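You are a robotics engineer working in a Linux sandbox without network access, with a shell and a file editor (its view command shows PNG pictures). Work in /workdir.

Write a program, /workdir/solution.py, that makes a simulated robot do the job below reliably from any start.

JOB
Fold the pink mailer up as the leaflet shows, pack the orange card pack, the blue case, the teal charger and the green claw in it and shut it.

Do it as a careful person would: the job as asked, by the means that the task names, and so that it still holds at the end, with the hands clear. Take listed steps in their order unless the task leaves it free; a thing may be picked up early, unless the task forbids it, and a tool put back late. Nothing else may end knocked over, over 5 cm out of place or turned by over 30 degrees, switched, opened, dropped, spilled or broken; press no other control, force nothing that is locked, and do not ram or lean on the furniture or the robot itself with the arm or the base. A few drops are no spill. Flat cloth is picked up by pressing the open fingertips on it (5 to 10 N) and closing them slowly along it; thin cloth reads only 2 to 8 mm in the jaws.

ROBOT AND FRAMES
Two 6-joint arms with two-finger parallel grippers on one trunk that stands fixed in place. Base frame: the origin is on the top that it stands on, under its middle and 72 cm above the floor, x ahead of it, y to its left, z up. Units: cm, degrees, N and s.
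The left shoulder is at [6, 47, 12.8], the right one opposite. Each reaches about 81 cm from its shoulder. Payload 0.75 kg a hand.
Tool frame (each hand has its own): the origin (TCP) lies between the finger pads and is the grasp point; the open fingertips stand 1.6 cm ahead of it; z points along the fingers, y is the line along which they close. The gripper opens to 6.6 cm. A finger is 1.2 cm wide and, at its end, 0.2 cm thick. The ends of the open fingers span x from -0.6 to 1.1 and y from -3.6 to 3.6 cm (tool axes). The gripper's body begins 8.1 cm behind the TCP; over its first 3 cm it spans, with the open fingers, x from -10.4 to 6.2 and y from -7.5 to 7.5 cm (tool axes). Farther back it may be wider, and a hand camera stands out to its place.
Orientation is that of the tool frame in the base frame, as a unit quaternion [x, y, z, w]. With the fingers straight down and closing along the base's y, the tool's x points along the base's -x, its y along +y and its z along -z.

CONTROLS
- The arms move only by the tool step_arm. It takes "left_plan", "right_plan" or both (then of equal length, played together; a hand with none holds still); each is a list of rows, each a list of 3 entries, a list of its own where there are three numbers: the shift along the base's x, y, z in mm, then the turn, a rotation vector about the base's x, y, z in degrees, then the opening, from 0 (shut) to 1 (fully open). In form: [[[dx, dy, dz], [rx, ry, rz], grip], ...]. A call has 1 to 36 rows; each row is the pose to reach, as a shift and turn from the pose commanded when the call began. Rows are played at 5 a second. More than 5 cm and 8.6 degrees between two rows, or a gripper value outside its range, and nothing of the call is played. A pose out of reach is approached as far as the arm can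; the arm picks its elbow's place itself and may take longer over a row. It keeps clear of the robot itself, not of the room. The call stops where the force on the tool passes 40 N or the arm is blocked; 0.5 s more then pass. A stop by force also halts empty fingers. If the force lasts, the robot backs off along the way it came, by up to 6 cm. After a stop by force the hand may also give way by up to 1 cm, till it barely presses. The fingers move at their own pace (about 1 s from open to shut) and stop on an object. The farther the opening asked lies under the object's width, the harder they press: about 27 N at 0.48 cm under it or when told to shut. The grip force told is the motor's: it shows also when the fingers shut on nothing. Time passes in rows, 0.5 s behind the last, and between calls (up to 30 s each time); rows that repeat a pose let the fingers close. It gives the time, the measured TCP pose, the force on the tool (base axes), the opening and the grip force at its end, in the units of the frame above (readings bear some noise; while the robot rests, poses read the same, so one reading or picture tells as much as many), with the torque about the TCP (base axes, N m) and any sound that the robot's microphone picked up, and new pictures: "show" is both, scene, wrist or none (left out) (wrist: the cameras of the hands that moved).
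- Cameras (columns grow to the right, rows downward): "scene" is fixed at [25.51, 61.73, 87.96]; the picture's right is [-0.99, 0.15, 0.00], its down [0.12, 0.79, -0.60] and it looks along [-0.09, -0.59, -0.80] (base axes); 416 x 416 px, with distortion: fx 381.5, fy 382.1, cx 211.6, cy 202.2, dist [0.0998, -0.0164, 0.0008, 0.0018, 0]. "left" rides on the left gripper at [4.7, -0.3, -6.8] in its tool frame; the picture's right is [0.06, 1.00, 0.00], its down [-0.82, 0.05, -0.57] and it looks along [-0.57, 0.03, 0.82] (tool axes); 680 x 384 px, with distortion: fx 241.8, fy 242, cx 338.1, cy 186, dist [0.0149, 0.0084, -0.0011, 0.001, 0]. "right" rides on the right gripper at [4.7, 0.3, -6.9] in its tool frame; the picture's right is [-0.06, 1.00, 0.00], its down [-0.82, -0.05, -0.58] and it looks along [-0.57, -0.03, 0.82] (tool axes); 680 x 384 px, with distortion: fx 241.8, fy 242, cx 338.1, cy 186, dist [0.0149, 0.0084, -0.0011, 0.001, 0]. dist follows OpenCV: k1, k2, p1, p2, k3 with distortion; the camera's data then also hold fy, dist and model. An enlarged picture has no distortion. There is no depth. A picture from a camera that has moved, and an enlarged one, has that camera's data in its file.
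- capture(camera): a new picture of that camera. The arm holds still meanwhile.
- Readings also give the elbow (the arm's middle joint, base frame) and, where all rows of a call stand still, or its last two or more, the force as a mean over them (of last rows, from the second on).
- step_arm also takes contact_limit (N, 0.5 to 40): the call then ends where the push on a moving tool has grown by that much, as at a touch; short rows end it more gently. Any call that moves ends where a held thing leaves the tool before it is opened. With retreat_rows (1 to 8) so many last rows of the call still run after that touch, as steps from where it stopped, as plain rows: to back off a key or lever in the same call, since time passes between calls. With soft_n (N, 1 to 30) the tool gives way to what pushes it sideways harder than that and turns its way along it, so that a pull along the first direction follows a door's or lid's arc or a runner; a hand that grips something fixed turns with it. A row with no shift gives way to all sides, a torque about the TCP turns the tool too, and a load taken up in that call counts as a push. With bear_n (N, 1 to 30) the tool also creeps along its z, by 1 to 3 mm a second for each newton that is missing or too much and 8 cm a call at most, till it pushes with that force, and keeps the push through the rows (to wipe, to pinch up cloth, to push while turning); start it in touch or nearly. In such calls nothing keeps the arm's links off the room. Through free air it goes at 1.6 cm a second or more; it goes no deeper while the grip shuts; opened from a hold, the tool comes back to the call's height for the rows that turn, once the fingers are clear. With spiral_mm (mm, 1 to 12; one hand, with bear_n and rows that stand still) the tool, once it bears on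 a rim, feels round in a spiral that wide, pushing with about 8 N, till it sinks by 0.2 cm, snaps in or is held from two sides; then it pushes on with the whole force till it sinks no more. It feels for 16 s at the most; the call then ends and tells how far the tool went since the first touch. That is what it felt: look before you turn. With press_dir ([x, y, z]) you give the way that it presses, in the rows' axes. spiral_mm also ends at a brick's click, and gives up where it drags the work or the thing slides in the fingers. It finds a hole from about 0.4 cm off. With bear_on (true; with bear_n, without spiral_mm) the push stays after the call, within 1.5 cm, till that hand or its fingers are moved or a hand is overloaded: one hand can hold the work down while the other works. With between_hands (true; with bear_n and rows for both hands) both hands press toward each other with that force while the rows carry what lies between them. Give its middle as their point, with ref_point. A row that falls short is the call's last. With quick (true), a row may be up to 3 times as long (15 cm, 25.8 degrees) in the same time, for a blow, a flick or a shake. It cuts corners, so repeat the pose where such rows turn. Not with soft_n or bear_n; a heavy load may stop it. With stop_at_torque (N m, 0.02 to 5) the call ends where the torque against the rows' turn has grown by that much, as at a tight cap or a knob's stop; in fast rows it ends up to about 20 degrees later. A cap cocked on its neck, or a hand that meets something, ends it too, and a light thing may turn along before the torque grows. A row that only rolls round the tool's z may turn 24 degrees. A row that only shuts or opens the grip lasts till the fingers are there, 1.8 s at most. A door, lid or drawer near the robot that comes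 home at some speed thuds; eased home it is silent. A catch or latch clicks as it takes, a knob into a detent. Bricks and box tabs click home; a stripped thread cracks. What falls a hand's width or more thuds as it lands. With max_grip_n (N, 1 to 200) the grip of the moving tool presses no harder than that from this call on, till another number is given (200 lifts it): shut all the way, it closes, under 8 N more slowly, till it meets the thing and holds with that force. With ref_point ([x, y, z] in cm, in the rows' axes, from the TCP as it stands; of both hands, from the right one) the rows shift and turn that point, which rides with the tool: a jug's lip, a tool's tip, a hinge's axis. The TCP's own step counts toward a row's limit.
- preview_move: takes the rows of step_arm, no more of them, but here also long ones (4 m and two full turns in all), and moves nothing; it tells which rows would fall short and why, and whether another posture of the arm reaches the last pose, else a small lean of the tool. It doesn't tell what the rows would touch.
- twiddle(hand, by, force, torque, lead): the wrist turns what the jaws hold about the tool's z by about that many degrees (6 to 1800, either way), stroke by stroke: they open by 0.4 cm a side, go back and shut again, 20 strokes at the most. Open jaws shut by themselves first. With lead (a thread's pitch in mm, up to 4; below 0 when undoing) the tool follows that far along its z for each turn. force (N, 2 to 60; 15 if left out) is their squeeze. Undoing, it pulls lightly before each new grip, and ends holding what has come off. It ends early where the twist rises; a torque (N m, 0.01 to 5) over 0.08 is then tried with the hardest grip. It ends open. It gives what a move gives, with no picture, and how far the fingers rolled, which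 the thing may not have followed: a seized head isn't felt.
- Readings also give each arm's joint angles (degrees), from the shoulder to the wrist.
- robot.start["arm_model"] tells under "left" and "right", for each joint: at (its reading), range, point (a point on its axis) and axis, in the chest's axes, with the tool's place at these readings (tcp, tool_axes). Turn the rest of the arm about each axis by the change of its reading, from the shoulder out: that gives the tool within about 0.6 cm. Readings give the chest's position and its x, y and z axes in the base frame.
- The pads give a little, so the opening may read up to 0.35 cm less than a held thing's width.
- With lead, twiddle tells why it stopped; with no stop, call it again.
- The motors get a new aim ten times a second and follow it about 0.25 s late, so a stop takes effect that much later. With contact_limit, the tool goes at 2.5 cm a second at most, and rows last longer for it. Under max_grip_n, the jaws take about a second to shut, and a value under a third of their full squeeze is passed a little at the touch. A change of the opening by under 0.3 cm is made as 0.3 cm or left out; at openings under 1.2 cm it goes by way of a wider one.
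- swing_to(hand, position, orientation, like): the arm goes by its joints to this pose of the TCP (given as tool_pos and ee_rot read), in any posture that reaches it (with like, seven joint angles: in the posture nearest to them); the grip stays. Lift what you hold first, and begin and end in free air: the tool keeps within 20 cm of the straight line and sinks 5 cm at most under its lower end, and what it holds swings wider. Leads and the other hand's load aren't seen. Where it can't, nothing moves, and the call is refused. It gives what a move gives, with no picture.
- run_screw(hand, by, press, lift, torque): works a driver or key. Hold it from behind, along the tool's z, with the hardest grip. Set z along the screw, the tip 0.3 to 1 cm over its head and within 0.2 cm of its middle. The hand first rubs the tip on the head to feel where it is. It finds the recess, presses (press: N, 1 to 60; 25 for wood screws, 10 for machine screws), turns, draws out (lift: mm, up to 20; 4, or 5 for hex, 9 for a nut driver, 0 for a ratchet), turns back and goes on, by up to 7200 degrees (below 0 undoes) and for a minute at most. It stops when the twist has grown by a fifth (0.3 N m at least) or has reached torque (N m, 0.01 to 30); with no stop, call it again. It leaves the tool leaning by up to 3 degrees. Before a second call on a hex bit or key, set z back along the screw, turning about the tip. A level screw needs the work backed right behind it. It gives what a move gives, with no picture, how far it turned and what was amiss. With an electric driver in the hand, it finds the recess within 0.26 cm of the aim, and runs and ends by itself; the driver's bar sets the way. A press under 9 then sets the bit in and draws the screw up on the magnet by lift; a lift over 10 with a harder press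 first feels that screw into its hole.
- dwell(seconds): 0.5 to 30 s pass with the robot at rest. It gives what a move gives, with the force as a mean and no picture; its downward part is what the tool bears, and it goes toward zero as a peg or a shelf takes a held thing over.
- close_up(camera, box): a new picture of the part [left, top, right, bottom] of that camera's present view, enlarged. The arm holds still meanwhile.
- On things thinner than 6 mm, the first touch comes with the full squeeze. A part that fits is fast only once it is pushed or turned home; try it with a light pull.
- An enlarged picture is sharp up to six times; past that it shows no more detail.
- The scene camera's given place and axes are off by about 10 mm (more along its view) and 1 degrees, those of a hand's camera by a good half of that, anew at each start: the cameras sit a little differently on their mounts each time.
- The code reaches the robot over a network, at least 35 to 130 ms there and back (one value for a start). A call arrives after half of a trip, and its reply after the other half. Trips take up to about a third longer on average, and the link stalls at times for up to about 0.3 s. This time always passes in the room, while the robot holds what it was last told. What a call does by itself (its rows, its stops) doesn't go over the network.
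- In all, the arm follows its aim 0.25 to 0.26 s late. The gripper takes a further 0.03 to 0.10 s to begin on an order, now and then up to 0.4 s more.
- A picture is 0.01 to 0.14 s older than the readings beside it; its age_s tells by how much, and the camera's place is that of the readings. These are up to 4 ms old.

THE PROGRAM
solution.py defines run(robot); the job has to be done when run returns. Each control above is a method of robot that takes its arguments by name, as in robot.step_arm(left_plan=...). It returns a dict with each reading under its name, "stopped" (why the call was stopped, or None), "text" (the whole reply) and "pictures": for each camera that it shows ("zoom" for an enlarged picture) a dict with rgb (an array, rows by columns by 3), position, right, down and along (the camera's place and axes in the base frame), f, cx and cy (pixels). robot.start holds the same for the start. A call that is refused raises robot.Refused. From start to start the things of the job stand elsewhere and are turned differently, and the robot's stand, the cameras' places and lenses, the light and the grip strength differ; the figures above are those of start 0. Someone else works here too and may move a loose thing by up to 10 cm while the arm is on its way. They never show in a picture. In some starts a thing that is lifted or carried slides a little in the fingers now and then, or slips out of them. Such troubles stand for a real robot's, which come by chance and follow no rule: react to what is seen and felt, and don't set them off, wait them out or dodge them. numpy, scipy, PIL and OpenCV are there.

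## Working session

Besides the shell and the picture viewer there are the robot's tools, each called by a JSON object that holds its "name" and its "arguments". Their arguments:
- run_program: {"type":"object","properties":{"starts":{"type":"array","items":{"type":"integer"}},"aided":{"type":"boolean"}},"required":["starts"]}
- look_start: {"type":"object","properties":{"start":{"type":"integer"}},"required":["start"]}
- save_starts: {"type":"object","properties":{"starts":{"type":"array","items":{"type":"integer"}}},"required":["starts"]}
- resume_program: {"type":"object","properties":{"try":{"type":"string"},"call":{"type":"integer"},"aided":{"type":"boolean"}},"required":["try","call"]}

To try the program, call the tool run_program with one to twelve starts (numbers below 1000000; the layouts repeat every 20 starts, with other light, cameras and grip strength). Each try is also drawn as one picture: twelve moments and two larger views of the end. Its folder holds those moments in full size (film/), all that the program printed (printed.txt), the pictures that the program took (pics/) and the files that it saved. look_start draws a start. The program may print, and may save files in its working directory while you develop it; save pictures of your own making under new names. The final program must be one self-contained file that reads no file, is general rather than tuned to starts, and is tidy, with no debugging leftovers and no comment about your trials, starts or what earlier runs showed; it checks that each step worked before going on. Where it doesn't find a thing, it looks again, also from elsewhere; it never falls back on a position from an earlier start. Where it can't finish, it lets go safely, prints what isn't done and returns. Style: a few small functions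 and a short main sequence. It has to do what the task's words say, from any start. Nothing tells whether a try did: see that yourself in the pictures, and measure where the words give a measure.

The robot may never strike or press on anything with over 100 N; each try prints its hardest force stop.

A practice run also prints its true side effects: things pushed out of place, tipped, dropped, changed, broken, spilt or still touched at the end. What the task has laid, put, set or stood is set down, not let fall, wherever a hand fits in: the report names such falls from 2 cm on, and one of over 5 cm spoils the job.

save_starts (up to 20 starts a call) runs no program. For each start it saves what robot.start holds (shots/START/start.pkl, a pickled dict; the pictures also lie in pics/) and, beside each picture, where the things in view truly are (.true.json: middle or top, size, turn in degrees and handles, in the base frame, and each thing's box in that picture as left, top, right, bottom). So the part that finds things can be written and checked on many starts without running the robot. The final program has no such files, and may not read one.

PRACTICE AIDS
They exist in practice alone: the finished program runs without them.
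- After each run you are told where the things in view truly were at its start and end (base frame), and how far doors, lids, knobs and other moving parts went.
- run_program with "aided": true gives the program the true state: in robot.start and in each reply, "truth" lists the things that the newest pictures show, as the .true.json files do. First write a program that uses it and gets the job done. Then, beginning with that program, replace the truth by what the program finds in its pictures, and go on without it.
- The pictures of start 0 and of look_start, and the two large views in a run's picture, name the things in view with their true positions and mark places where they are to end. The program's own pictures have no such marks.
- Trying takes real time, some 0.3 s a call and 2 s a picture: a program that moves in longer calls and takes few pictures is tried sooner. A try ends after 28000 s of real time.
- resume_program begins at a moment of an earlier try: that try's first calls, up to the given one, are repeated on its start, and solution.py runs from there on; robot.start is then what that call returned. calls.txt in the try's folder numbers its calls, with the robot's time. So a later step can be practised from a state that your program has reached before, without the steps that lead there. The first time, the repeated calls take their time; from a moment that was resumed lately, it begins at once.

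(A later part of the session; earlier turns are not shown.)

```bash
cd /workdir; cat src/e_plan.py src/h_job.py
```

```text
# ---------------------------------------------------------------- one hand holds, the other works

class Work(NamedTuple):
    paths: list                         # any one of them does the work; like the holds, they are in the mailer's frame
    holds: list = []                    # short paths, one of which the other hand takes first
    stages: list = []                   # the creases' angles on the way
    result: dict = {}                   # those that the work should leave
    held: dict = {}                     # those that the hold brings about
    hands: tuple = HANDS
    drawbacks: list = 0                 # added to the cost of each path
    spared: np.ndarray = POLE[1:]       # balls in the base frame that the lid has to keep off
    stroke: Callable = Arms.follow


Plan = namedtuple('Plan', 'cost way worker path hold')
Drag = namedtuple('Drag', 'count strain hold balls')

HOLD_FORCE, DRAG_FORCE = 12, 5


def place_of(box):
    return np.array([box['x'], box['y'], box['yaw']])


def at_place(place, pose):
    """A pose of the mailer's frame in the base frame, for one place of the mailer or many."""
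    R = turn(place[..., 2:] * Z)
    return pose._replace(tip=R @ pose.tip + place * [1, 1, 0], R=R @ pose.R, force=R @ pose.force)


def on_box(cell, path):
    return [at_place(place_of(cell.box), pose) for pose in path]


def shaped(box, changes=()):
    """The mailer in its own frame, with some creases at other angles."""
    return {**box, 'x': 0, 'y': 0, 'yaw': 0, **dict(changes)}


def raised(*shapes):
    """Balls for the card that is off the table."""
    card = np.unique(np.vstack([box_balls(shape) for shape in shapes]).round(1), axis=0)
    return np.vstack([card[card[:, 2] > .6], [0, 0, -9, 0]])


def presses(*spots, brace=0 * Z):
    """Holds with the shut fingers on card that lies on the table, braced sideways with this force."""
    holds = []
    for (x, y), tilt, bearing, roll in product(spots, (10, 28, 44), range(0, 360, 30), (0, 90, -90)):
        tip, R = np.array([x, y, CARD + (.2 if roll else .6) * sin(tilt)]), pointing(bearing, tilt, roll)
        holds.append([Pose(tip + 7 * Z, R, 0), Pose(tip + .6 * Z, R, 0), Pose(tip, R, 0, step=SLOW), Pose(tip, R, 0, -.7 * HOLD_FORCE * Z),
                      Pose(tip, R, 0, brace - HOLD_FORCE * Z)])
    return holds


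def pinch(shape, name, spot, slant, flip):
    """A hold on a panel at a spot of the blank. At slant 0 the hand comes over the edge that faces the crease."""
    R, shift = frame_of(shape, name)
    y, z = flip * Z, -turn(slant * Z) @ PANELS[name].outward
    tip, R = R @ [*spot, CARD / 2] + shift, R @ np.transpose([np.cross(y, z), y, z])
    return [Pose(tip - 5 * R[:, 2], R, 4), Pose(tip, R, 4), Pose(tip, R, 0), Pose(tip, R, 0), Pose(tip, R, 0)]


def clear_places(cell, places, shapes, spared=POLE[1:]):
    """How much room the mailer has at each place, from the things around it and from falling off the table."""
    def least(chart, points):
        points = np.unique(np.vstack([np.round(points * [.7, .7, 0]) / .7, 0 * Z]), axis=0)
        return in_parts(lambda part: sample(chart, (points @ turn(part[:, 2:] * Z).swapaxes(1, 2) + part[:, None] - grid[0, 0])[..., :2]).min(1), places)

    def away(things):
        return distance(np.dstack([grid, grid[..., 2]]), things * [1, 1, 0, 1])

    grid = table_grid((-40, -80), (80, 80), 1.)
    outline = np.vstack([placed(frames(shape), EDGE[RIM], EDGE_PANEL[RIM]) for shape in shapes])
    weights = np.array([placed(frames(shape), FACE, FACE_PANEL).mean(0) for shape in shapes])
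    card, stands, others = raised(*shapes)[:, :3], np.vstack([POLE, *BASES.values()]), cell.furniture[len(ROUND_POLE):]
    return np.min([least(away(others[others[:, 2] < 4]), outline) + .5,
                   least(away(stands[stands[:, 2] < 4]), card[card[:, 2] < 10]) + 1,        # flat card passes under the robot's feet
                   least(away(stands[stands[:, 2] > 9]), card),
                   least(away(spared), card[card[:, 2] > 7]) + 1,
                   least(cell.inland(grid), np.c_[PANELS['floor'].outline, np.zeros(4)]) + 4,
                   least(cell.inland(grid), weights) - 3.5], 0)


class Ways:
    """The places of the mailer on a grid through its present one (which comes first), and the shortest free way to slide it to each."""
    STEP, SIZE, CORNER = np.array([2, 2, 10]), (22, 40, 36), np.array([0, -40, -180])
    MOVES = np.array(list(product((-1, 0, 1), repeat=3)))
    STRIDES = np.linalg.norm(MOVES * [2, 2, 3], axis=1) + 1e3 * ~MOVES.any(1)

    def __init__(self, cell):
        self.start = place_of(cell.box)
        self.places = (self.start - self.CORNER + np.argwhere(np.ones(self.SIZE)) * self.STEP) % (self.STEP * self.SIZE) + self.CORNER
        room = clear_places(cell, self.places, [shaped(cell.box)])
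        free = room > np.minimum(1, room[0] - .6 + .1 * self.remoteness(self.start))
        toll = np.where(free & (self.places - self.CORNER >= [2, 2, 0]).all(1), np.maximum(0, 3 - room) ** 2, np.inf).reshape(self.SIZE)
        self.length = np.full(self.SIZE, np.inf)
        self.length[0, 0, 0] = 0
        for _ in range(50):
            self.length = np.minimum(self.length, toll + grey_erosion(self.length, structure=-self.STRIDES.reshape(3, 3, 3), mode='wrap'))

    def remoteness(self, place):
        return np.linalg.norm(((self.places - place + 180) % 360 - 180) * [1, 1, .3], axis=1)

    def to(self, index):
        trail = [np.array(np.unravel_index(index, self.SIZE))]
        while (trail[0] % self.SIZE).any():
            near = trail[0] + self.MOVES
            trail.insert(0, near[(self.length[tuple((near % self.SIZE).T)] + self.STRIDES).argmin()])
        shares = np.linspace(0, len(trail) - 1, max(len(trail), 9 * (index > 0)))
        way = np.transpose([np.interp(shares, range(len(trail)), part) for part in (trail - trail[0]).T]) * self.STEP + self.start
        return gaussian_filter1d(np.pad(way, ((4, 4), (0, 0)), 'reflect', reflect_type='odd'), 1, axis=0)[4:-4]


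def awkwardness(q):
    return np.maximum(0, 1 - leeway(q) / 25) ** 2 + np.maximum(0, abs(q[..., 3]) - 1.4) ** 2 + 2 * np.maximum(0, abs(q[..., 2] - 1.7) - .6)


def strain(cell, hand, poses, places):
    """For each place of the mailer, how awkward the poses are for this arm; infinite where it cannot take them."""
    cost, left, before = np.zeros(len(places)), np.arange(len(places)), None
    for pose in poses:
        there = at_place(places[left], pose)
        q = joints_for(hand, there.tip, there.R)
        fine = (leeway(q) > 2) & ((pose.force[2] > -1.9 or pose.tip[2] > 3) | (cell.inland(there.tip) > 3.5))
        if before is not None:
            fine &= abs(q - before).max(1) < 2
        cost[left] = np.where(fine, np.maximum(cost[left], awkwardness(q) + .04 * max(0, -pose.force[2]) * (1 + pose.R[2, 2])), np.inf)
        left, before = left[fine], q[fine]
    return cost


def ends(path):
    return path[:1] + path[-1:]


def swept(path):
    return np.array([hand_balls(*pose[:3]) for pose in path])


def arms_room(cell, place, worker, path, hold, card):
    """How far both arms keep off the room, each other and (behind the hands) the mailer."""
    card = np.c_[card[:, :3] @ turn(place[2] * Z).T + place * [1, 1, 0], card[:, 3]]
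    arms = []
    for hand, poses in [(worker, path[::2] + path[-1:])] + [(OTHER[worker], ends(hold))] * bool(hold):
        poses = [at_place(place, pose) for pose in poses]
        q = joints_for(hand, np.array([p.tip for p in poses]), np.array([p.R for p in poses]))
        balls = arm_balls(hand, q, max(p.gap for p in poses))
        yield distance(balls[:, :19], BASES[hand]).min()
        yield distance(balls[:, 8:], np.vstack([cell.furniture, BASES[OTHER[hand]]])).min()
        yield distance(balls[:, :8], cell.furniture).min() + .7
        yield distance(balls[:, 19:], card).min()
        arms.append(balls.reshape(-1, 4))
    if hold:
        yield distance(*arms).min()


def choose(cell, work, reluctance):
    """Where the mailer should lie for this work, and which hand takes which path and hold. After a setback it tries other ways."""
    def whim(count):
        return len(cell.setbacks) * random.uniform(0, .15, count)

    random = np.random.default_rng(len(cell.setbacks))
    shapes = [shaped(cell.box)] + [shaped(cell.box, work.held | stage) for stage in [{}, *work.stages]]
    card, still = raised(*shapes), box_balls(shapes[1])
    still = still[np.ptp([box_balls(shape) for shape in shapes[1:]], axis=0).max(1) < .01]
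    holds = [hold for hold in work.holds
             if (distance(swept(hold[-1:])[:, 8:], raised(shapes[-1])) if hold[0].gap else distance(swept(hold[-1:]), card)).min() > .5]
    ways = Ways(cell)
    length, room = ways.length.ravel(), clear_places(cell, ways.places, shapes, work.spared) + .3 * len(cell.setbacks)
    room[0] += 1.2
    effort = (reluctance * (length > 0) + (.3 * (ways.places[:, 2] != ways.places[0, 2]) + .025 * length) * (.2 if has_handle(cell.box) else 1)
              + .1 * np.maximum(0, 4 - room) + sum(.3 * np.maximum(0, 1 - ways.remoteness(place) / 12) for place in cell.setbacks))
    usable = np.flatnonzero((room > 2) & (effort < np.inf) & ((ways.places[:, 0] > 7) | (length == 0)))
    scrape = [np.interp(distance(swept(path)[:, 8:], still).min(), [-.3, 1], [.5, 0], left=np.inf) for path in work.paths]
    if work.holds:
        apart = [distance(swept([hold[-1] for hold in holds]), np.vstack(swept(path))).min(1) for path in work.paths if holds]
    else:
        holds, apart = [[]], np.full((len(work.paths), 1), 9)
    options = []
    for worker in work.hands:
        costs = np.array([effort[usable] + strain(cell, worker, path, ways.places[usable]) + cost
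                          for path, cost in zip(work.paths, scrape + whim(len(scrape)) + work.drawbacks)])
        best = np.argsort(costs.min(0))[:900]
        holding = np.array([strain(cell, OTHER[worker], ends(hold), ways.places[usable[best]]) for hold in holds]) + whim((len(holds), 1))
        for path, cost, gaps in zip(work.paths, costs[:, best], apart):
            total = cost + holding + np.where(gaps > 1, .1 * np.maximum(0, 4 - gaps), np.inf)[:, None]
            options += [(total[h, p], usable[best[p]], worker, path, holds[h]) for p, h in enumerate(total.argmin(0)) if total[h, p] < np.inf]
    for cost, index, *how in sorted(options, key=lambda option: option[0])[:800]:
        if all(gap > (1.3 if index else .7) for gap in arms_room(cell, ways.places[index], *how, card)):
            return Plan(cost, ways.to(index), *how)
    raise Failed('no place on the table suits this step')


def difficulty(cell, work):
    with suppress(Failed):
        return choose(cell, work, .4).cost
    return np.inf


def has_handle(box):
    return box['front'] > 60


def drag(cell, hand, holds, way):
    """The hold with which this hand takes the mailer through most places of the way."""
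    R = turn(way[:, 2:] * Z)
    tips = np.array([R @ hold[-1].tip for hold in holds]) + way * [1, 1, 0]
    q = joints_for(hand, tips, np.array([R @ hold[-1].R for hold in holds]))
    balls = arm_balls(hand, q, 0)
    local = np.concatenate([(balls[..., :3] - way[:, None] * [1, 1, 0]) @ R, balls[..., 3:]], -1)[:, :, 8:]
    fine = ((leeway(q) > 8) & (abs(np.diff(q, axis=1, prepend=q[:, :1])).max(-1) < 1) & (cell.inland(tips) + tips[..., 2] > 4)
            & (distance(balls, cell.furniture).min(-1) > 1.5) & (distance(local, raised(shaped(cell.box))).min(-1) > .7))
    counts = fine.cumprod(1).sum(1)
    strains = (awkwardness(q) * fine.cumprod(1)).max(1) + [1 + hold[-1].R[2, 2] for hold in holds]
    best = (counts - strains).argmax()
    return Drag(counts[best], strains[best], holds[best], balls[best])


def best_drag(cell, way):
    """The part of the way for the next slide, and the holds. Until the front wall gives a handle, it takes both hands to turn the blank."""
    options = []
    if has_handle(cell.box):
        groups = [[bearing_down(hold, 5) for hold in holding_front(cell.box, (-3, 3), cell.box['front'] + 3)]]
    else:
        groups = [presses(spot) for spot in [(x, 0) for x in range(-21, 22, 7)] + [(-5, 20), (5, 20)]]
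        for left, right in product(*([drag(cell, hand, holds, way) for holds in groups] for hand in HANDS)):
            apart = [distance(a, b).min() > 2 for a, b in zip(left.balls, right.balls)]
            count, span = min(left.count, right.count, np.cumprod(apart).sum()), np.linalg.norm(left.hold[0].tip - right.hold[0].tip)
            if count > 2 and span > 13 and np.ptp(way[:, 2]) > 3:
                options.append((count - left.strain - right.strain - 30 / span, way[:count], {LEFT: left.hold, RIGHT: right.hold}))
        way = way * [1, 1, 0] + way[0] * Z
    options = options or [(one.count - one.strain - np.linalg.norm(one.hold[-1].tip) / 8, way[:one.count], {hand: one.hold})
                          for hand, holds in product(HANDS, groups) if (one := drag(cell, hand, holds, way)).count > 2]
    if not options:
        raise Failed('neither hand can slide the mailer')
    return max(options, key=lambda option: option[0])[1:]


def take_hold(cell, hand, hold):
    path = on_box(cell, hold)
    cell.travel(hand, path[0])
    cell.arms.follow(hand, path[1:])
    if hold[0].gap > hold[-1].gap and cell.arms.pose(hand).gap < .06:
        raise Failed('the fingers missed the card')


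def letting_go(hold):
    first, last = ends(hold)
    away = -6 * last.R[:, 2] if first.gap else first.tip - last.tip
    return [Pose(last.tip, last.R, last.gap), Pose(last.tip, last.R, first.gap), Pose(last.tip + away, last.R, first.gap)]


def slide(cell, way):
    """Slide the mailer along a way, as far as one hold allows."""
    way, holds = best_drag(cell, way)
    cell.park(*HANDS)
    paths = {}
    for hand, hold in holds.items():
        take_hold(cell, hand, hold)
        poses = [at_place(place, hold[-1]) for place in way]
        paths[hand] = [b._replace(force=b.force + (not hold[0].gap) * DRAG_FORCE * unit(b.tip - a.tip)) for a, b in zip(poses, poses[1:])]
    try:
        cell.arms.move(paths)
    finally:
        tip, R, *_ = cell.arms.pose(hand)
        cell.box.update(zip(('x', 'y', 'yaw'), way[np.argmin([np.linalg.norm(p.tip - tip) + 9 * np.linalg.norm(p.R - R) for p in poses])]))
    cell.arms.move({hand: [at_place(way[-1], pose) for pose in letting_go(hold)] for hand, hold in holds.items()})
    look(cell)


def arrange(cell, work):
    """Bring the mailer to a place that suits the work."""
    for reluctance in .4, .8, 1.2, 2, 3, 5, 9, 9:
        plan = choose(cell, work, reluctance)
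        if len(plan.way) == 1:
            return plan
        slide(cell, plan.way)
    raise Failed('the mailer does not slide to where it is needed')


def perform(cell, work):
    plan = arrange(cell, work)
    holder, release = OTHER[plan.worker], []
    cell.park(plan.worker if plan.hold else holder)
    cell.unsure = [name for name in work.held | work.result if not name.startswith(('top', 'inner'))]
    if plan.hold:
        release = on_box(cell, letting_go(plan.hold))
        take_hold(cell, holder, plan.hold)
        cell.box.update(work.held)
    glance(cell)
    path = on_box(cell, plan.path)
    cell.travel(plan.worker, path[0])
    work.stroke(cell.arms, plan.worker, path[1:])
    cell.box.update(work.result)
    cell.arms.follow(holder, release)
    look(cell)


# ---------------------------------------------------------------- the job

def see_to(cell, step, is_done, act, tries=6):
    """Act until the step is seen to be done; after a mishap, let go and look first."""
    before, cell.setbacks = cell.setbacks, []
    while not is_done() and len(cell.setbacks) < tries:
        try:
            act()
        except Failed as failure:
            print(f'{step}: {failure}')
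            cell.arms.back_off()
            look(cell)
        cell.setbacks.append(place_of(cell.box))
    cell.setbacks = before
    if not is_done():
        raise Failed(f'{step} did not work')


def fold(cell, make_work, name, least):
    see_to(cell, f'folding the {name}', lambda: cell.box[name] > least, lambda: perform(cell, make_work(cell.box, name, len(cell.setbacks))))


def lift(cell, flap):
    see_to(cell, f'lifting the {flap}', lambda: Crease(cell.box, flap).edge[2] > 1.55 or cell.box[FLAPS[flap].root] > 45,
           lambda: perform(cell, lift_edge(flap, len(cell.setbacks))))


def easier_first(cell, make_work):
    """The two sides, beginning with the one whose work is easier from where the mailer lies."""
    return sorted(SIDE, key=lambda side: difficulty(cell, make_work(side)))


def fold_walls(cell):
    """The back wall is turned up by an ear, so its ears are creased while it still lies flat."""
    lift(cell, 'front')
    fold(cell, fold_flap, 'front', 83)
    for side in easier_first(cell, lambda side: lift_edge('back ear' + SIDE[side], 0)):
        lift(cell, 'back ear' + SIDE[side])
        fold(cell, fold_flap, 'back ear' + SIDE[side], 80)
    fold(cell, raise_back, 'back', 22)
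    for side in easier_first(cell, lambda side: fold_front_ear(cell.box, 'front ear' + SIDE[side], 0)):
        fold(cell, fold_front_ear, 'front ear' + SIDE[side], 78)


def lock_side(cell, side):
    """Each of its two tabs clicks as it goes home."""
    def act():
        lift(cell, 'inner' + SIDE[side])
        perform(cell, lock_again(side) if is_rolled(cell.box, side) else roll_side(cell.box, side))

    clicks = cell.arms.clicks + 2
    try:
        see_to(cell, 'locking a side', lambda: cell.arms.clicks >= clicks, act)
    except Failed:
        if not is_rolled(cell.box, side):
            raise
        print('A side stays rolled, but its tabs were not heard to click.')
    cell.locked += [name + SIDE[side] for name in ('outer', 'top', 'inner', 'front ear', 'back ear')]
    cell.box.update(dict.fromkeys(cell.locked, 90))


def pack_and_make_room(cell, name):
    see_to(cell, f'packing the {name}', lambda: name in cell.packed, lambda: pack(cell, name), tries=8)
    if THINGS[name].spread:
        done = []
        see_to(cell, 'making room', lambda: done, lambda: done.append(perform(cell, making_room(*THINGS[name].spread))))


def close_mailer(cell):
    for side in easier_first(cell, lambda side: fold_wing(cell.box, 'wing' + SIDE[side], 0)):
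        fold(cell, fold_wing, 'wing' + SIDE[side], 84)
    fold(cell, fold_tuck, 'tuck', 45)
    fold(cell, shut_lid, 'lid', 177 - cell.box['back'])


def run(robot):
    cell, to_do = Cell(robot), ['fold the mailer', *(f'pack the {name}' for name in THINGS), 'shut the mailer']
    try:
        survey(cell)
        fold_walls(cell)
        for side in easier_first(cell, lambda side: roll_side(cell.box | {'outer' + SIDE[side]: 15}, side)):
            lock_side(cell, side)
        to_do.pop(0)
        for name in THINGS:
            pack_and_make_room(cell, name)
            to_do.pop(0)
        close_mailer(cell)
    except Failed as failure:
        print(f'Stopped: {failure}. Not done: {", ".join(to_do)}.')
        cell.arms.back_off()
    for hand in HANDS:
        with suppress(Failed):
            cell.park(hand)
```

```bash
cd /workdir; cat src/f_fold.py
```

```text
# ---------------------------------------------------------------- the folds

END = {name: float((panel.outline @ panel.outward[:2]).max()) for name, panel in PANELS.items()}
SETTING_TIME = 9        # seconds for which a crease is held; it then springs back to about 0.6 of that angle
CREASE_TORQUE = .9      # N cm for each cm of crease
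OVERFOLD = 150         # leaves a crease square
ROLLS = 0, -90, 90

# Flaps that have to be lifted off the table: the flap that they turn with, where along the crease they are lifted,
# how hard the finger butts them, spots in line with that push at which the blank is held, and more spots for the fold.
Flap = namedtuple('Flap', 'root offset push spots more_spots')
FLAPS = {'front': Flap('front', 2.5, 12, [(2.5, -1), (2.5, 2)], [(-3, 2), (7, 2)]),
         **{'back ear' + n: Flap('back ear' + n, 9.2, 10, [(2 * s, 9.2), (-3 * s, 9.2)], [(-5 * s, 1), (-5 * s, 17)]) for s, n in SIDE.items()},
         **{'inner' + n: Flap('outer' + n, 0, 11, [(0, 0), (-4 * s, 0)], []) for s, n in SIDE.items()}}


class Crease:
    """Polar coordinates round a panel's crease, at an offset along it. Angle 0 is the panel unfolded."""

    def __init__(self, shape, name, offset=0):
        panel = PANELS[name]
        R, shift = frame_of(shape, panel.parent)
        axis = abs(np.cross(panel.outward, Z))
        self.out, self.up = R @ panel.outward, R @ Z
        self.point = R @ (panel.crease + offset * axis) + shift
        self.length = END[name] - panel.crease @ panel.outward
        self.torque = CREASE_TORQUE * np.ptp(panel.outline @ axis[:2])
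        self.edge = self.at(self.length, shape[name])

    def way(self, angle):
        return cos(angle) * self.out + sin(angle) * self.up

    def at(self, radius, angle):
        """A point on the outside of the panel."""
        return self.point + radius * self.way(angle) + CARD / 2 * self.way(angle - 90)

    def polar(self, point):
        out, up = (point - self.point) @ self.out, (point - self.point) @ self.up
        return np.hypot(out, up), np.degrees(np.arctan2(up, out))

    def resistance(self, radius, angle):
        return self.torque / radius * self.way(angle + 90)

    def tool(self, angle, flip, swing=0):
        """Axes of a hand that comes from this angle; the finger `flip` is ahead of the other as the panel folds."""
        y, z = flip * self.way(angle + 90), -self.way(angle)
        return turn(swing * self.up) @ np.transpose([np.cross(y, z), y, z])


def side_of(name):
    return 1 if name.endswith('+') else -1


def finger(which, point, R, gap=OPEN, **how):
    """The pose that puts the end of one finger (1 or -1 along the tool's y) at the point."""
    return Pose(point - which * R[:, 1] * gap / 2, R, gap, **how)


def arc(*corners):
    """Small steps from one (radius, angle) to the next."""
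    return [point for a, b in zip(corners, corners[1:]) for point in np.linspace(a, b, 2 + int(abs(a[1] - b[1]) / 14))[1:]]


def lift_edge(flap, attempt):
    """The lower finger butts the flat flap and lifts it by friction. It stays ajar, so the second time the finger goes under."""
    root, offset, push, spots, _ = FLAPS[flap]
    flat, paths, push, ajar = flat_box(0, 0, 0), [], push + 1.5 * min(attempt, 3), 26 if flap == root else 30 + 3 * attempt
    near, far = Crease(flat, flap, offset), Crease(flat, root, offset)
    out, radius = near.out, far.polar(near.edge)[0]
    for flip, steep in product(FLIPS, (42, 49, 56)):
        R = near.tool(steep, flip)
        corner = .18 * cos(steep) * Z

        def butt(depth, force):
            return ([finger(-flip, near.edge + 1.6 * out + 3 * Z, R), finger(-flip, near.edge + .7 * out + .7 * Z, R)]
                    + [finger(-flip, near.edge + corner + ahead * out, R, force=-down * Z - inward * out, step=CREEP)
                       for ahead, down, inward in ((.5, 4, 0), (0, 3, 5), (-depth, 1, force), (-depth, 1, force), (-depth, 1, force))])

        path = butt(.15, push)
        path += [finger(-flip, near.at(near.length - .15, a) + corner, R, step=.25,
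                        force=near.resistance(6, a) * min(1, a / 14) - push * near.way(a)) for a in (4, 14, 28, ajar, ajar, ajar)]
        path += [finger(-flip, near.at(near.length + 1, ajar), R)] + butt(.8, 5)
        inside = .9 * radius - .6
        path += [finger(-flip, far.at(r, a) + corner, R, force=far.resistance(r, a))
                 for r, a in arc((radius - .8, 0), (inside, 100 / radius), (inside, 58))]
        paths.append(path + [finger(-flip, far.at(radius + 2.5, 58 - 150 / radius), R)])
    return Work(paths, presses(*spots, brace=3.5 * out), [{flap: 30}, {root: 30}, {root: 60}], {flap: 6, root: 23 if flap == root else 15},
                drawbacks=[0, .05, .5] * 2)        # a steep finger tends to slip off


def entry(crease, edge, overlap, R):
    """Poses that bring the shut fingers in behind a free edge, and the radius and angle at which they end."""
    radius, angle = crease.polar(edge)
    angle = max(angle - 200 / radius, 35 / radius)
    return [Pose(crease.at(radius + beyond, angle), R, 0) for beyond in (4, -overlap)], (radius - overlap, angle)


def fold_flap(box, flap, attempt):
    """Push a lifted flap over from behind."""
    _, offset, _, spots, more_spots = FLAPS[flap]
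    crease, paths, overfold = Crease(shaped(box), flap, offset), [], OVERFOLD + 2 * attempt
    for roll, swing in product(ROLLS, (0, -25, 25, -50, 50)):
        def tool(angle):
            return pointing(bearing_of(-crease.out) + swing, np.interp(angle, [100, 130], [38, 25]) + abs(swing) / 5, roll)

        path, start = entry(crease, crease.edge, crease.length - 5, tool(0))
        path += [Pose(crease.at(r, a), tool(a), 0, crease.resistance(r, a)) for r, a in arc(start, (5, 128))]
        path += [Pose(crease.at(5, overfold), tool(overfold), 0, 6 * crease.resistance(5, overfold), CREEP, SETTING_TIME)]
        paths.append(path + [Pose(crease.at(r, a), tool(a), 0) for r, a in ((5, 120), (5.5, 85), (9, 55))])
    splayed = {'front ear' + n: -18 for n in SIDE.values() if flap == 'front'}
    return Work(paths, presses(spots[1], *more_spots), [{flap: angle} for angle in (45, 90, 120, overfold)], {flap: 89} | splayed)


def pulling_up(box, side, angle, leans, force=0):
    """Paths on which a hand takes a back ear and turns the back wall up by it, bearing down with this force."""
    paths = []
    for lean, flip in product(leans, FLIPS):
        def grip(wall):
            shape = shaped(box, {'back': wall, 'back ear' + SIDE[side]: 90})
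            return pinch(shape, 'back ear' + SIDE[side], (14 * side, 9.8), side * (angle - lean), flip)

        paths.append(grip(box['back']) + [grip(wall)[-1]._replace(force=-force * Z, step=SLOW) for wall in np.linspace(box['back'], angle, 6)])
    return paths


def raise_back(box, name, attempt):
    paths = []
    for path in pulling_up(box, 1, 82, (25, 40, 55)) + pulling_up(box, -1, 82, (25, 40, 55)):
        half = path[-3]
        paths.append(path + [path[-1]._replace(pause=SETTING_TIME), half, half._replace(gap=4), Pose(half.tip - 6 * half.R[:, 2], half.R, 4)])
    return Work(paths, presses((-6, -1), (6, -1)), [{name: angle} for angle in range(10, 81, 14)], {name: 36})


def bearing_down(path, force=HOLD_FORCE):
    return path + [path[-1]._replace(force=-force * Z)]


def holding_back(box, side):
    return pulling_up(box, side, 90, (15, 28, 40), 10)


def sweeps(crease, start, overfold, tilts):
    """Paths on which the shut fingers sweep a panel round its upright crease."""
    paths, radius = [], crease.length - 1.4
    for tilt, roll in product(tilts, ROLLS):
        def pose(r, angle, **how):
            R = pointing(bearing_of(-crease.way(np.clip(angle - 40, -25, 40))), tilt, roll)
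            return Pose(crease.at(r, angle) + .3 * crease.way(angle - 90), R, 0, **how)

        path = [pose(radius + 4.5, start - 28), pose(radius, start - 28)]
        path += [pose(r, a, force=crease.resistance(r, a)) for r, a in arc((radius, start - 28), (radius, overfold - 12))]
        path += [pose(radius, overfold, force=6 * crease.way(overfold + 90), step=SLOW, pause=SETTING_TIME)]
        paths.append(path + [pose(radius, 115), pose(radius, 80), pose(radius + 3, 45)])
    return paths


def holding_front(box, offsets, angle):
    """Holds on the front wall that bring it to this angle."""
    return [pinch(shaped(box), 'front', (x, -10.3), slant, flip) + pinch(shaped(box, {'front': angle}), 'front', (x, -10.3), slant, flip)[-1:]
            for x, slant, flip in product(offsets, (0, -20, 20, -40, 40), FLIPS)]


def fold_front_ear(box, name, attempt):
    side, overfold = side_of(name), OVERFOLD - 3 + 3 * attempt
    crease = Crease(shaped(box, {'front': 89}), name, -9.6)
    return Work(sweeps(crease, box[name], overfold, (25, 42)), [bearing_down(hold) for hold in holding_front(box, [-5.5 * side], 90)],
                [{name: angle} for angle in (45, 90, 120, overfold)], {name: 89})


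def locking(side, R):
    """The poses in which a rolled side is squeezed, pressed from above and left."""
    foot, rim = (Pose(np.array([x * side, -1, z]), R, 0, step=SLOW) for x, z in ((EAR_X, 1.9), (10.25, 6.6)))
    return [foot, rim, Pose(rim.tip - 4 * R[:, 2], R, 0)]


def roll_and_lock(arms, hand, path):
    """After the roll, squeeze the side flat, bear down on it till its tabs click into their slots, and press them home."""
    def here(force=0, **how):
        return [foot._replace(tip=np.r_[foot.tip[:2], arms.pose(hand).tip[2]], force=force * Z, **how)] * 5

    (*roll, foot, rim, away), clicks = path, arms.clicks + 2
    arms.follow(hand, roll)
    for squeeze in 200, 200, 10, 200:
        arms.follow(hand, here(2, squeeze=squeeze))
        if arms.pose(hand).gap > 2.3:
            raise Failed('the inner wall has caught on something')
        push = 11
        for ease in squeeze, squeeze, squeeze, 8, 5:
            if arms.clicks < clicks and arms.pose(hand).gap < 1.1 and arms.pose(hand).tip[2] > 1:
                arms.follow(hand, here(-push, squeeze=ease))
                push += min(5, 31 - np.linalg.norm(arms.reading[hand + '_wrist_force']))
        arms.follow(hand, here()[:1] + here(gap=2.4) + [foot._replace(gap=2.4)])
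        if arms.clicks >= clicks:
            break
    arms.follow(hand, [Pose(rim.tip + Z, rim.R, gap) for gap in (2.4, 0)] + [rim._replace(force=-f * Z) for f in (0, 4, 8, *[12] * 5, 0)] + [away])


def roll_side(box, side):
    """The leading finger stands the side up and rolls its inner wall over the ears while the other comes to lie outside the outer wall.
    It begins close to the wall's top, so that the outer of the two creases there gives way first."""
    outer, top, inner = (name + SIDE[side] for name in ('outer', 'top', 'inner'))
    shape, paths, bend = shaped(box), [], box[top] + box[inner]
    foot, head = Crease(shape, outer, -1), Crease(shaped(box, {outer: 91}), top, -1)
    for flip, lean in product(FLIPS, (0, 12, 24)):
        def pose(angle):
            slant, radius = np.interp(angle, [90, 150, 165, 180], [-38, 6, 6, 0]), np.interp(angle, [100, 150, 180], [2.2, 4.8, 4.3])
            point = head.at(radius, angle) + head.length * head.way(min(angle, 90))
            gap = ((point - head.point) @ head.up + np.interp(angle, [60, 120], [1.4, CARD])) / cos(slant)
            return finger(flip, point, turn(-side * lean * head.up) @ head.tool(slant, flip), min(gap, OPEN),
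                          force=head.resistance(radius + 1, angle) * (angle < 150), step=SLOW)

        if bend < 50:
            path, start = entry(foot, Crease(shape, inner, -1).edge, 1.7, pose(0).R)
            path += [Pose(foot.at(r, a), pose(0).R, 0) for r, a in arc(start, foot.polar(head.at(3, bend)))]
        else:       # it has been rolled and has sprung open
            way = [(10, box[outer] - 6), *arc((8, box[outer] - 10), (5.5, box[outer] - 10), (5.5, 91))]
            path = [finger(-flip, foot.at(r, a), pose(0).R, 4.5) for r, a in way]
        path += [pose(angle) for angle in np.r_[np.arange(min(bend + 10, 90), 175, 10), 180]]
        paths.append(path + locking(side, path[-1].R))
    stages = [{outer: 60}, {outer: 90}, {outer: 90, top: 50}] + [{outer: 90, top: 90, inner: angle} for angle in (0, 45, 90)]
    if is_rolled(box, -side):
        return Work(paths, presses((-3 * side, 0), (-5.5 * side, 0)), stages, stages[-1], stroke=roll_and_lock)
    return Work(paths, holding_back(box, -side), stages, stages[-1], {'back': 91}, stroke=roll_and_lock)


def is_rolled(box, side):
    return box['outer' + SIDE[side]] > 80 and box['top' + SIDE[side]] + box['inner' + SIDE[side]] > 140


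def lock_again(side):
    """For a side that is rolled, but whose tabs are not home."""
    paths = [locking(side, pointing(90, tilt, roll)) for tilt, roll in product((12, 24, 36), (0, 180))]
    return Work([[Pose(path[0].tip - away * path[0].R[:, 2], path[0].R, 4) for away in (9, 0)] + path for path in paths],
                result={'outer' + SIDE[side]: 90}, stroke=roll_and_lock)


def fold_wing(box, name, attempt):
    side, overfold = side_of(name), OVERFOLD + 2 * attempt
    holds = [bearing_down(pinch(shaped(box), 'tuck', (7 * side, 28), slant * side, flip), 4) for slant, flip in product((0, 20, 40), FLIPS)]
    return Work(sweeps(Crease(shaped(box), name, 21), box[name], overfold, (42, 58, 74)), holds,
                [{name: angle} for angle in (45, 90, 120, overfold)], {name: 90})


def backstops(box):
    """Holds with the open fingers behind the back wall."""
    spot = Crease(shaped(box), 'back').at(5, box['back'])
    return [[Pose(spot + (away + .6 * cos(tilt)) * Y, pointing(-90, tilt, roll), OPEN, step=SLOW) for away in (3, 0)]
            for tilt, roll in product((35, 48, 60), (0, 180))]


def fold_tuck(box, name, attempt):
    """Take the tuck and turn it. It is left well short of square: its spring will keep the lid shut."""
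    paths, overfold = [], 108
    for slant, flip in product((0, -20, 20), FLIPS):
        def grip(angle):
            return pinch(shaped(box, {'tuck': angle}), 'tuck', (0, 28.3), slant, flip)

        path = grip(box['tuck']) + [grip(angle)[-1] for angle in np.linspace(box['tuck'], overfold, 8)]
        path += [path[-1]._replace(pause=SETTING_TIME)] + [grip(share * overfold)[-1] for share in (.85, .7, .57)]
        paths.append(path + grip(.57 * overfold)[1::-1])
    return Work(paths, backstops(box), [{name: 50}, {name: overfold}], {name: 60})


def shut_lid(box, name, attempt):
    """One finger bends the tuck in and steers it behind the front wall; then the other presses the lid down."""
    def stage(rise, tuck):
        return {'lid': 180 - box['back'] - rise, 'tuck': tuck}

    def spots(rise, tuck):
        crease = Crease(shaped(box, stage(rise, tuck)), 'tuck')
        return crease.at(3.7, tuck), crease.at(-3, 0)

    rise, paths = 180 - box['back'] - box['lid'], []
    corners = [(min(rise, r), tuck) for r, tuck in ((rise, box['tuck']), (61, 88), (44, 112), (30, 111), (19, 106))]
    way = [step for a, b in zip(corners, corners[1:]) for step in np.linspace(a, b, 4)[:-1]] + corners[-1:]
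    for flip, lean in product(FLIPS, (0, -20, 20)):
        def steer(on_tuck, on_lid):
            _, ahead, up = on_lid - on_tuck
            R = pointing(90, max(0, np.degrees(np.arctan2(up, ahead))), 90 * flip) @ turn(lean * Y)
            return finger(-flip, on_tuck, R, np.hypot(ahead, up), force=3 * unit([0, WALL_Y, WALL_Y] - on_lid), step=SLOW)

        path = [steer(*spots(*step)) for step in way if rise > 20]
        R = pointing(90, 10, 90 * flip) @ turn(lean * Y)
        path += [finger(flip, spots(min(r, rise), 90)[1], R, force=-3 * Z, step=SLOW) for r in (18, 12, 6, 0)]
        path += [finger(flip, spots(-1.5, 90)[1], R, force=-9 * Z, pause=SETTING_TIME), finger(flip, spots(0, 90)[1] + 6 * Z, R, step=SLOW)]
        paths.append([Pose(path[0].tip + 3 * Z, *path[0][1:3]), path[0]._replace(force=0 * Z)] + path[1:])
    return Work(paths, backstops(box), [stage(*step) for step in way[::2]] + [stage(0, 85)], stage(0, 89))
```

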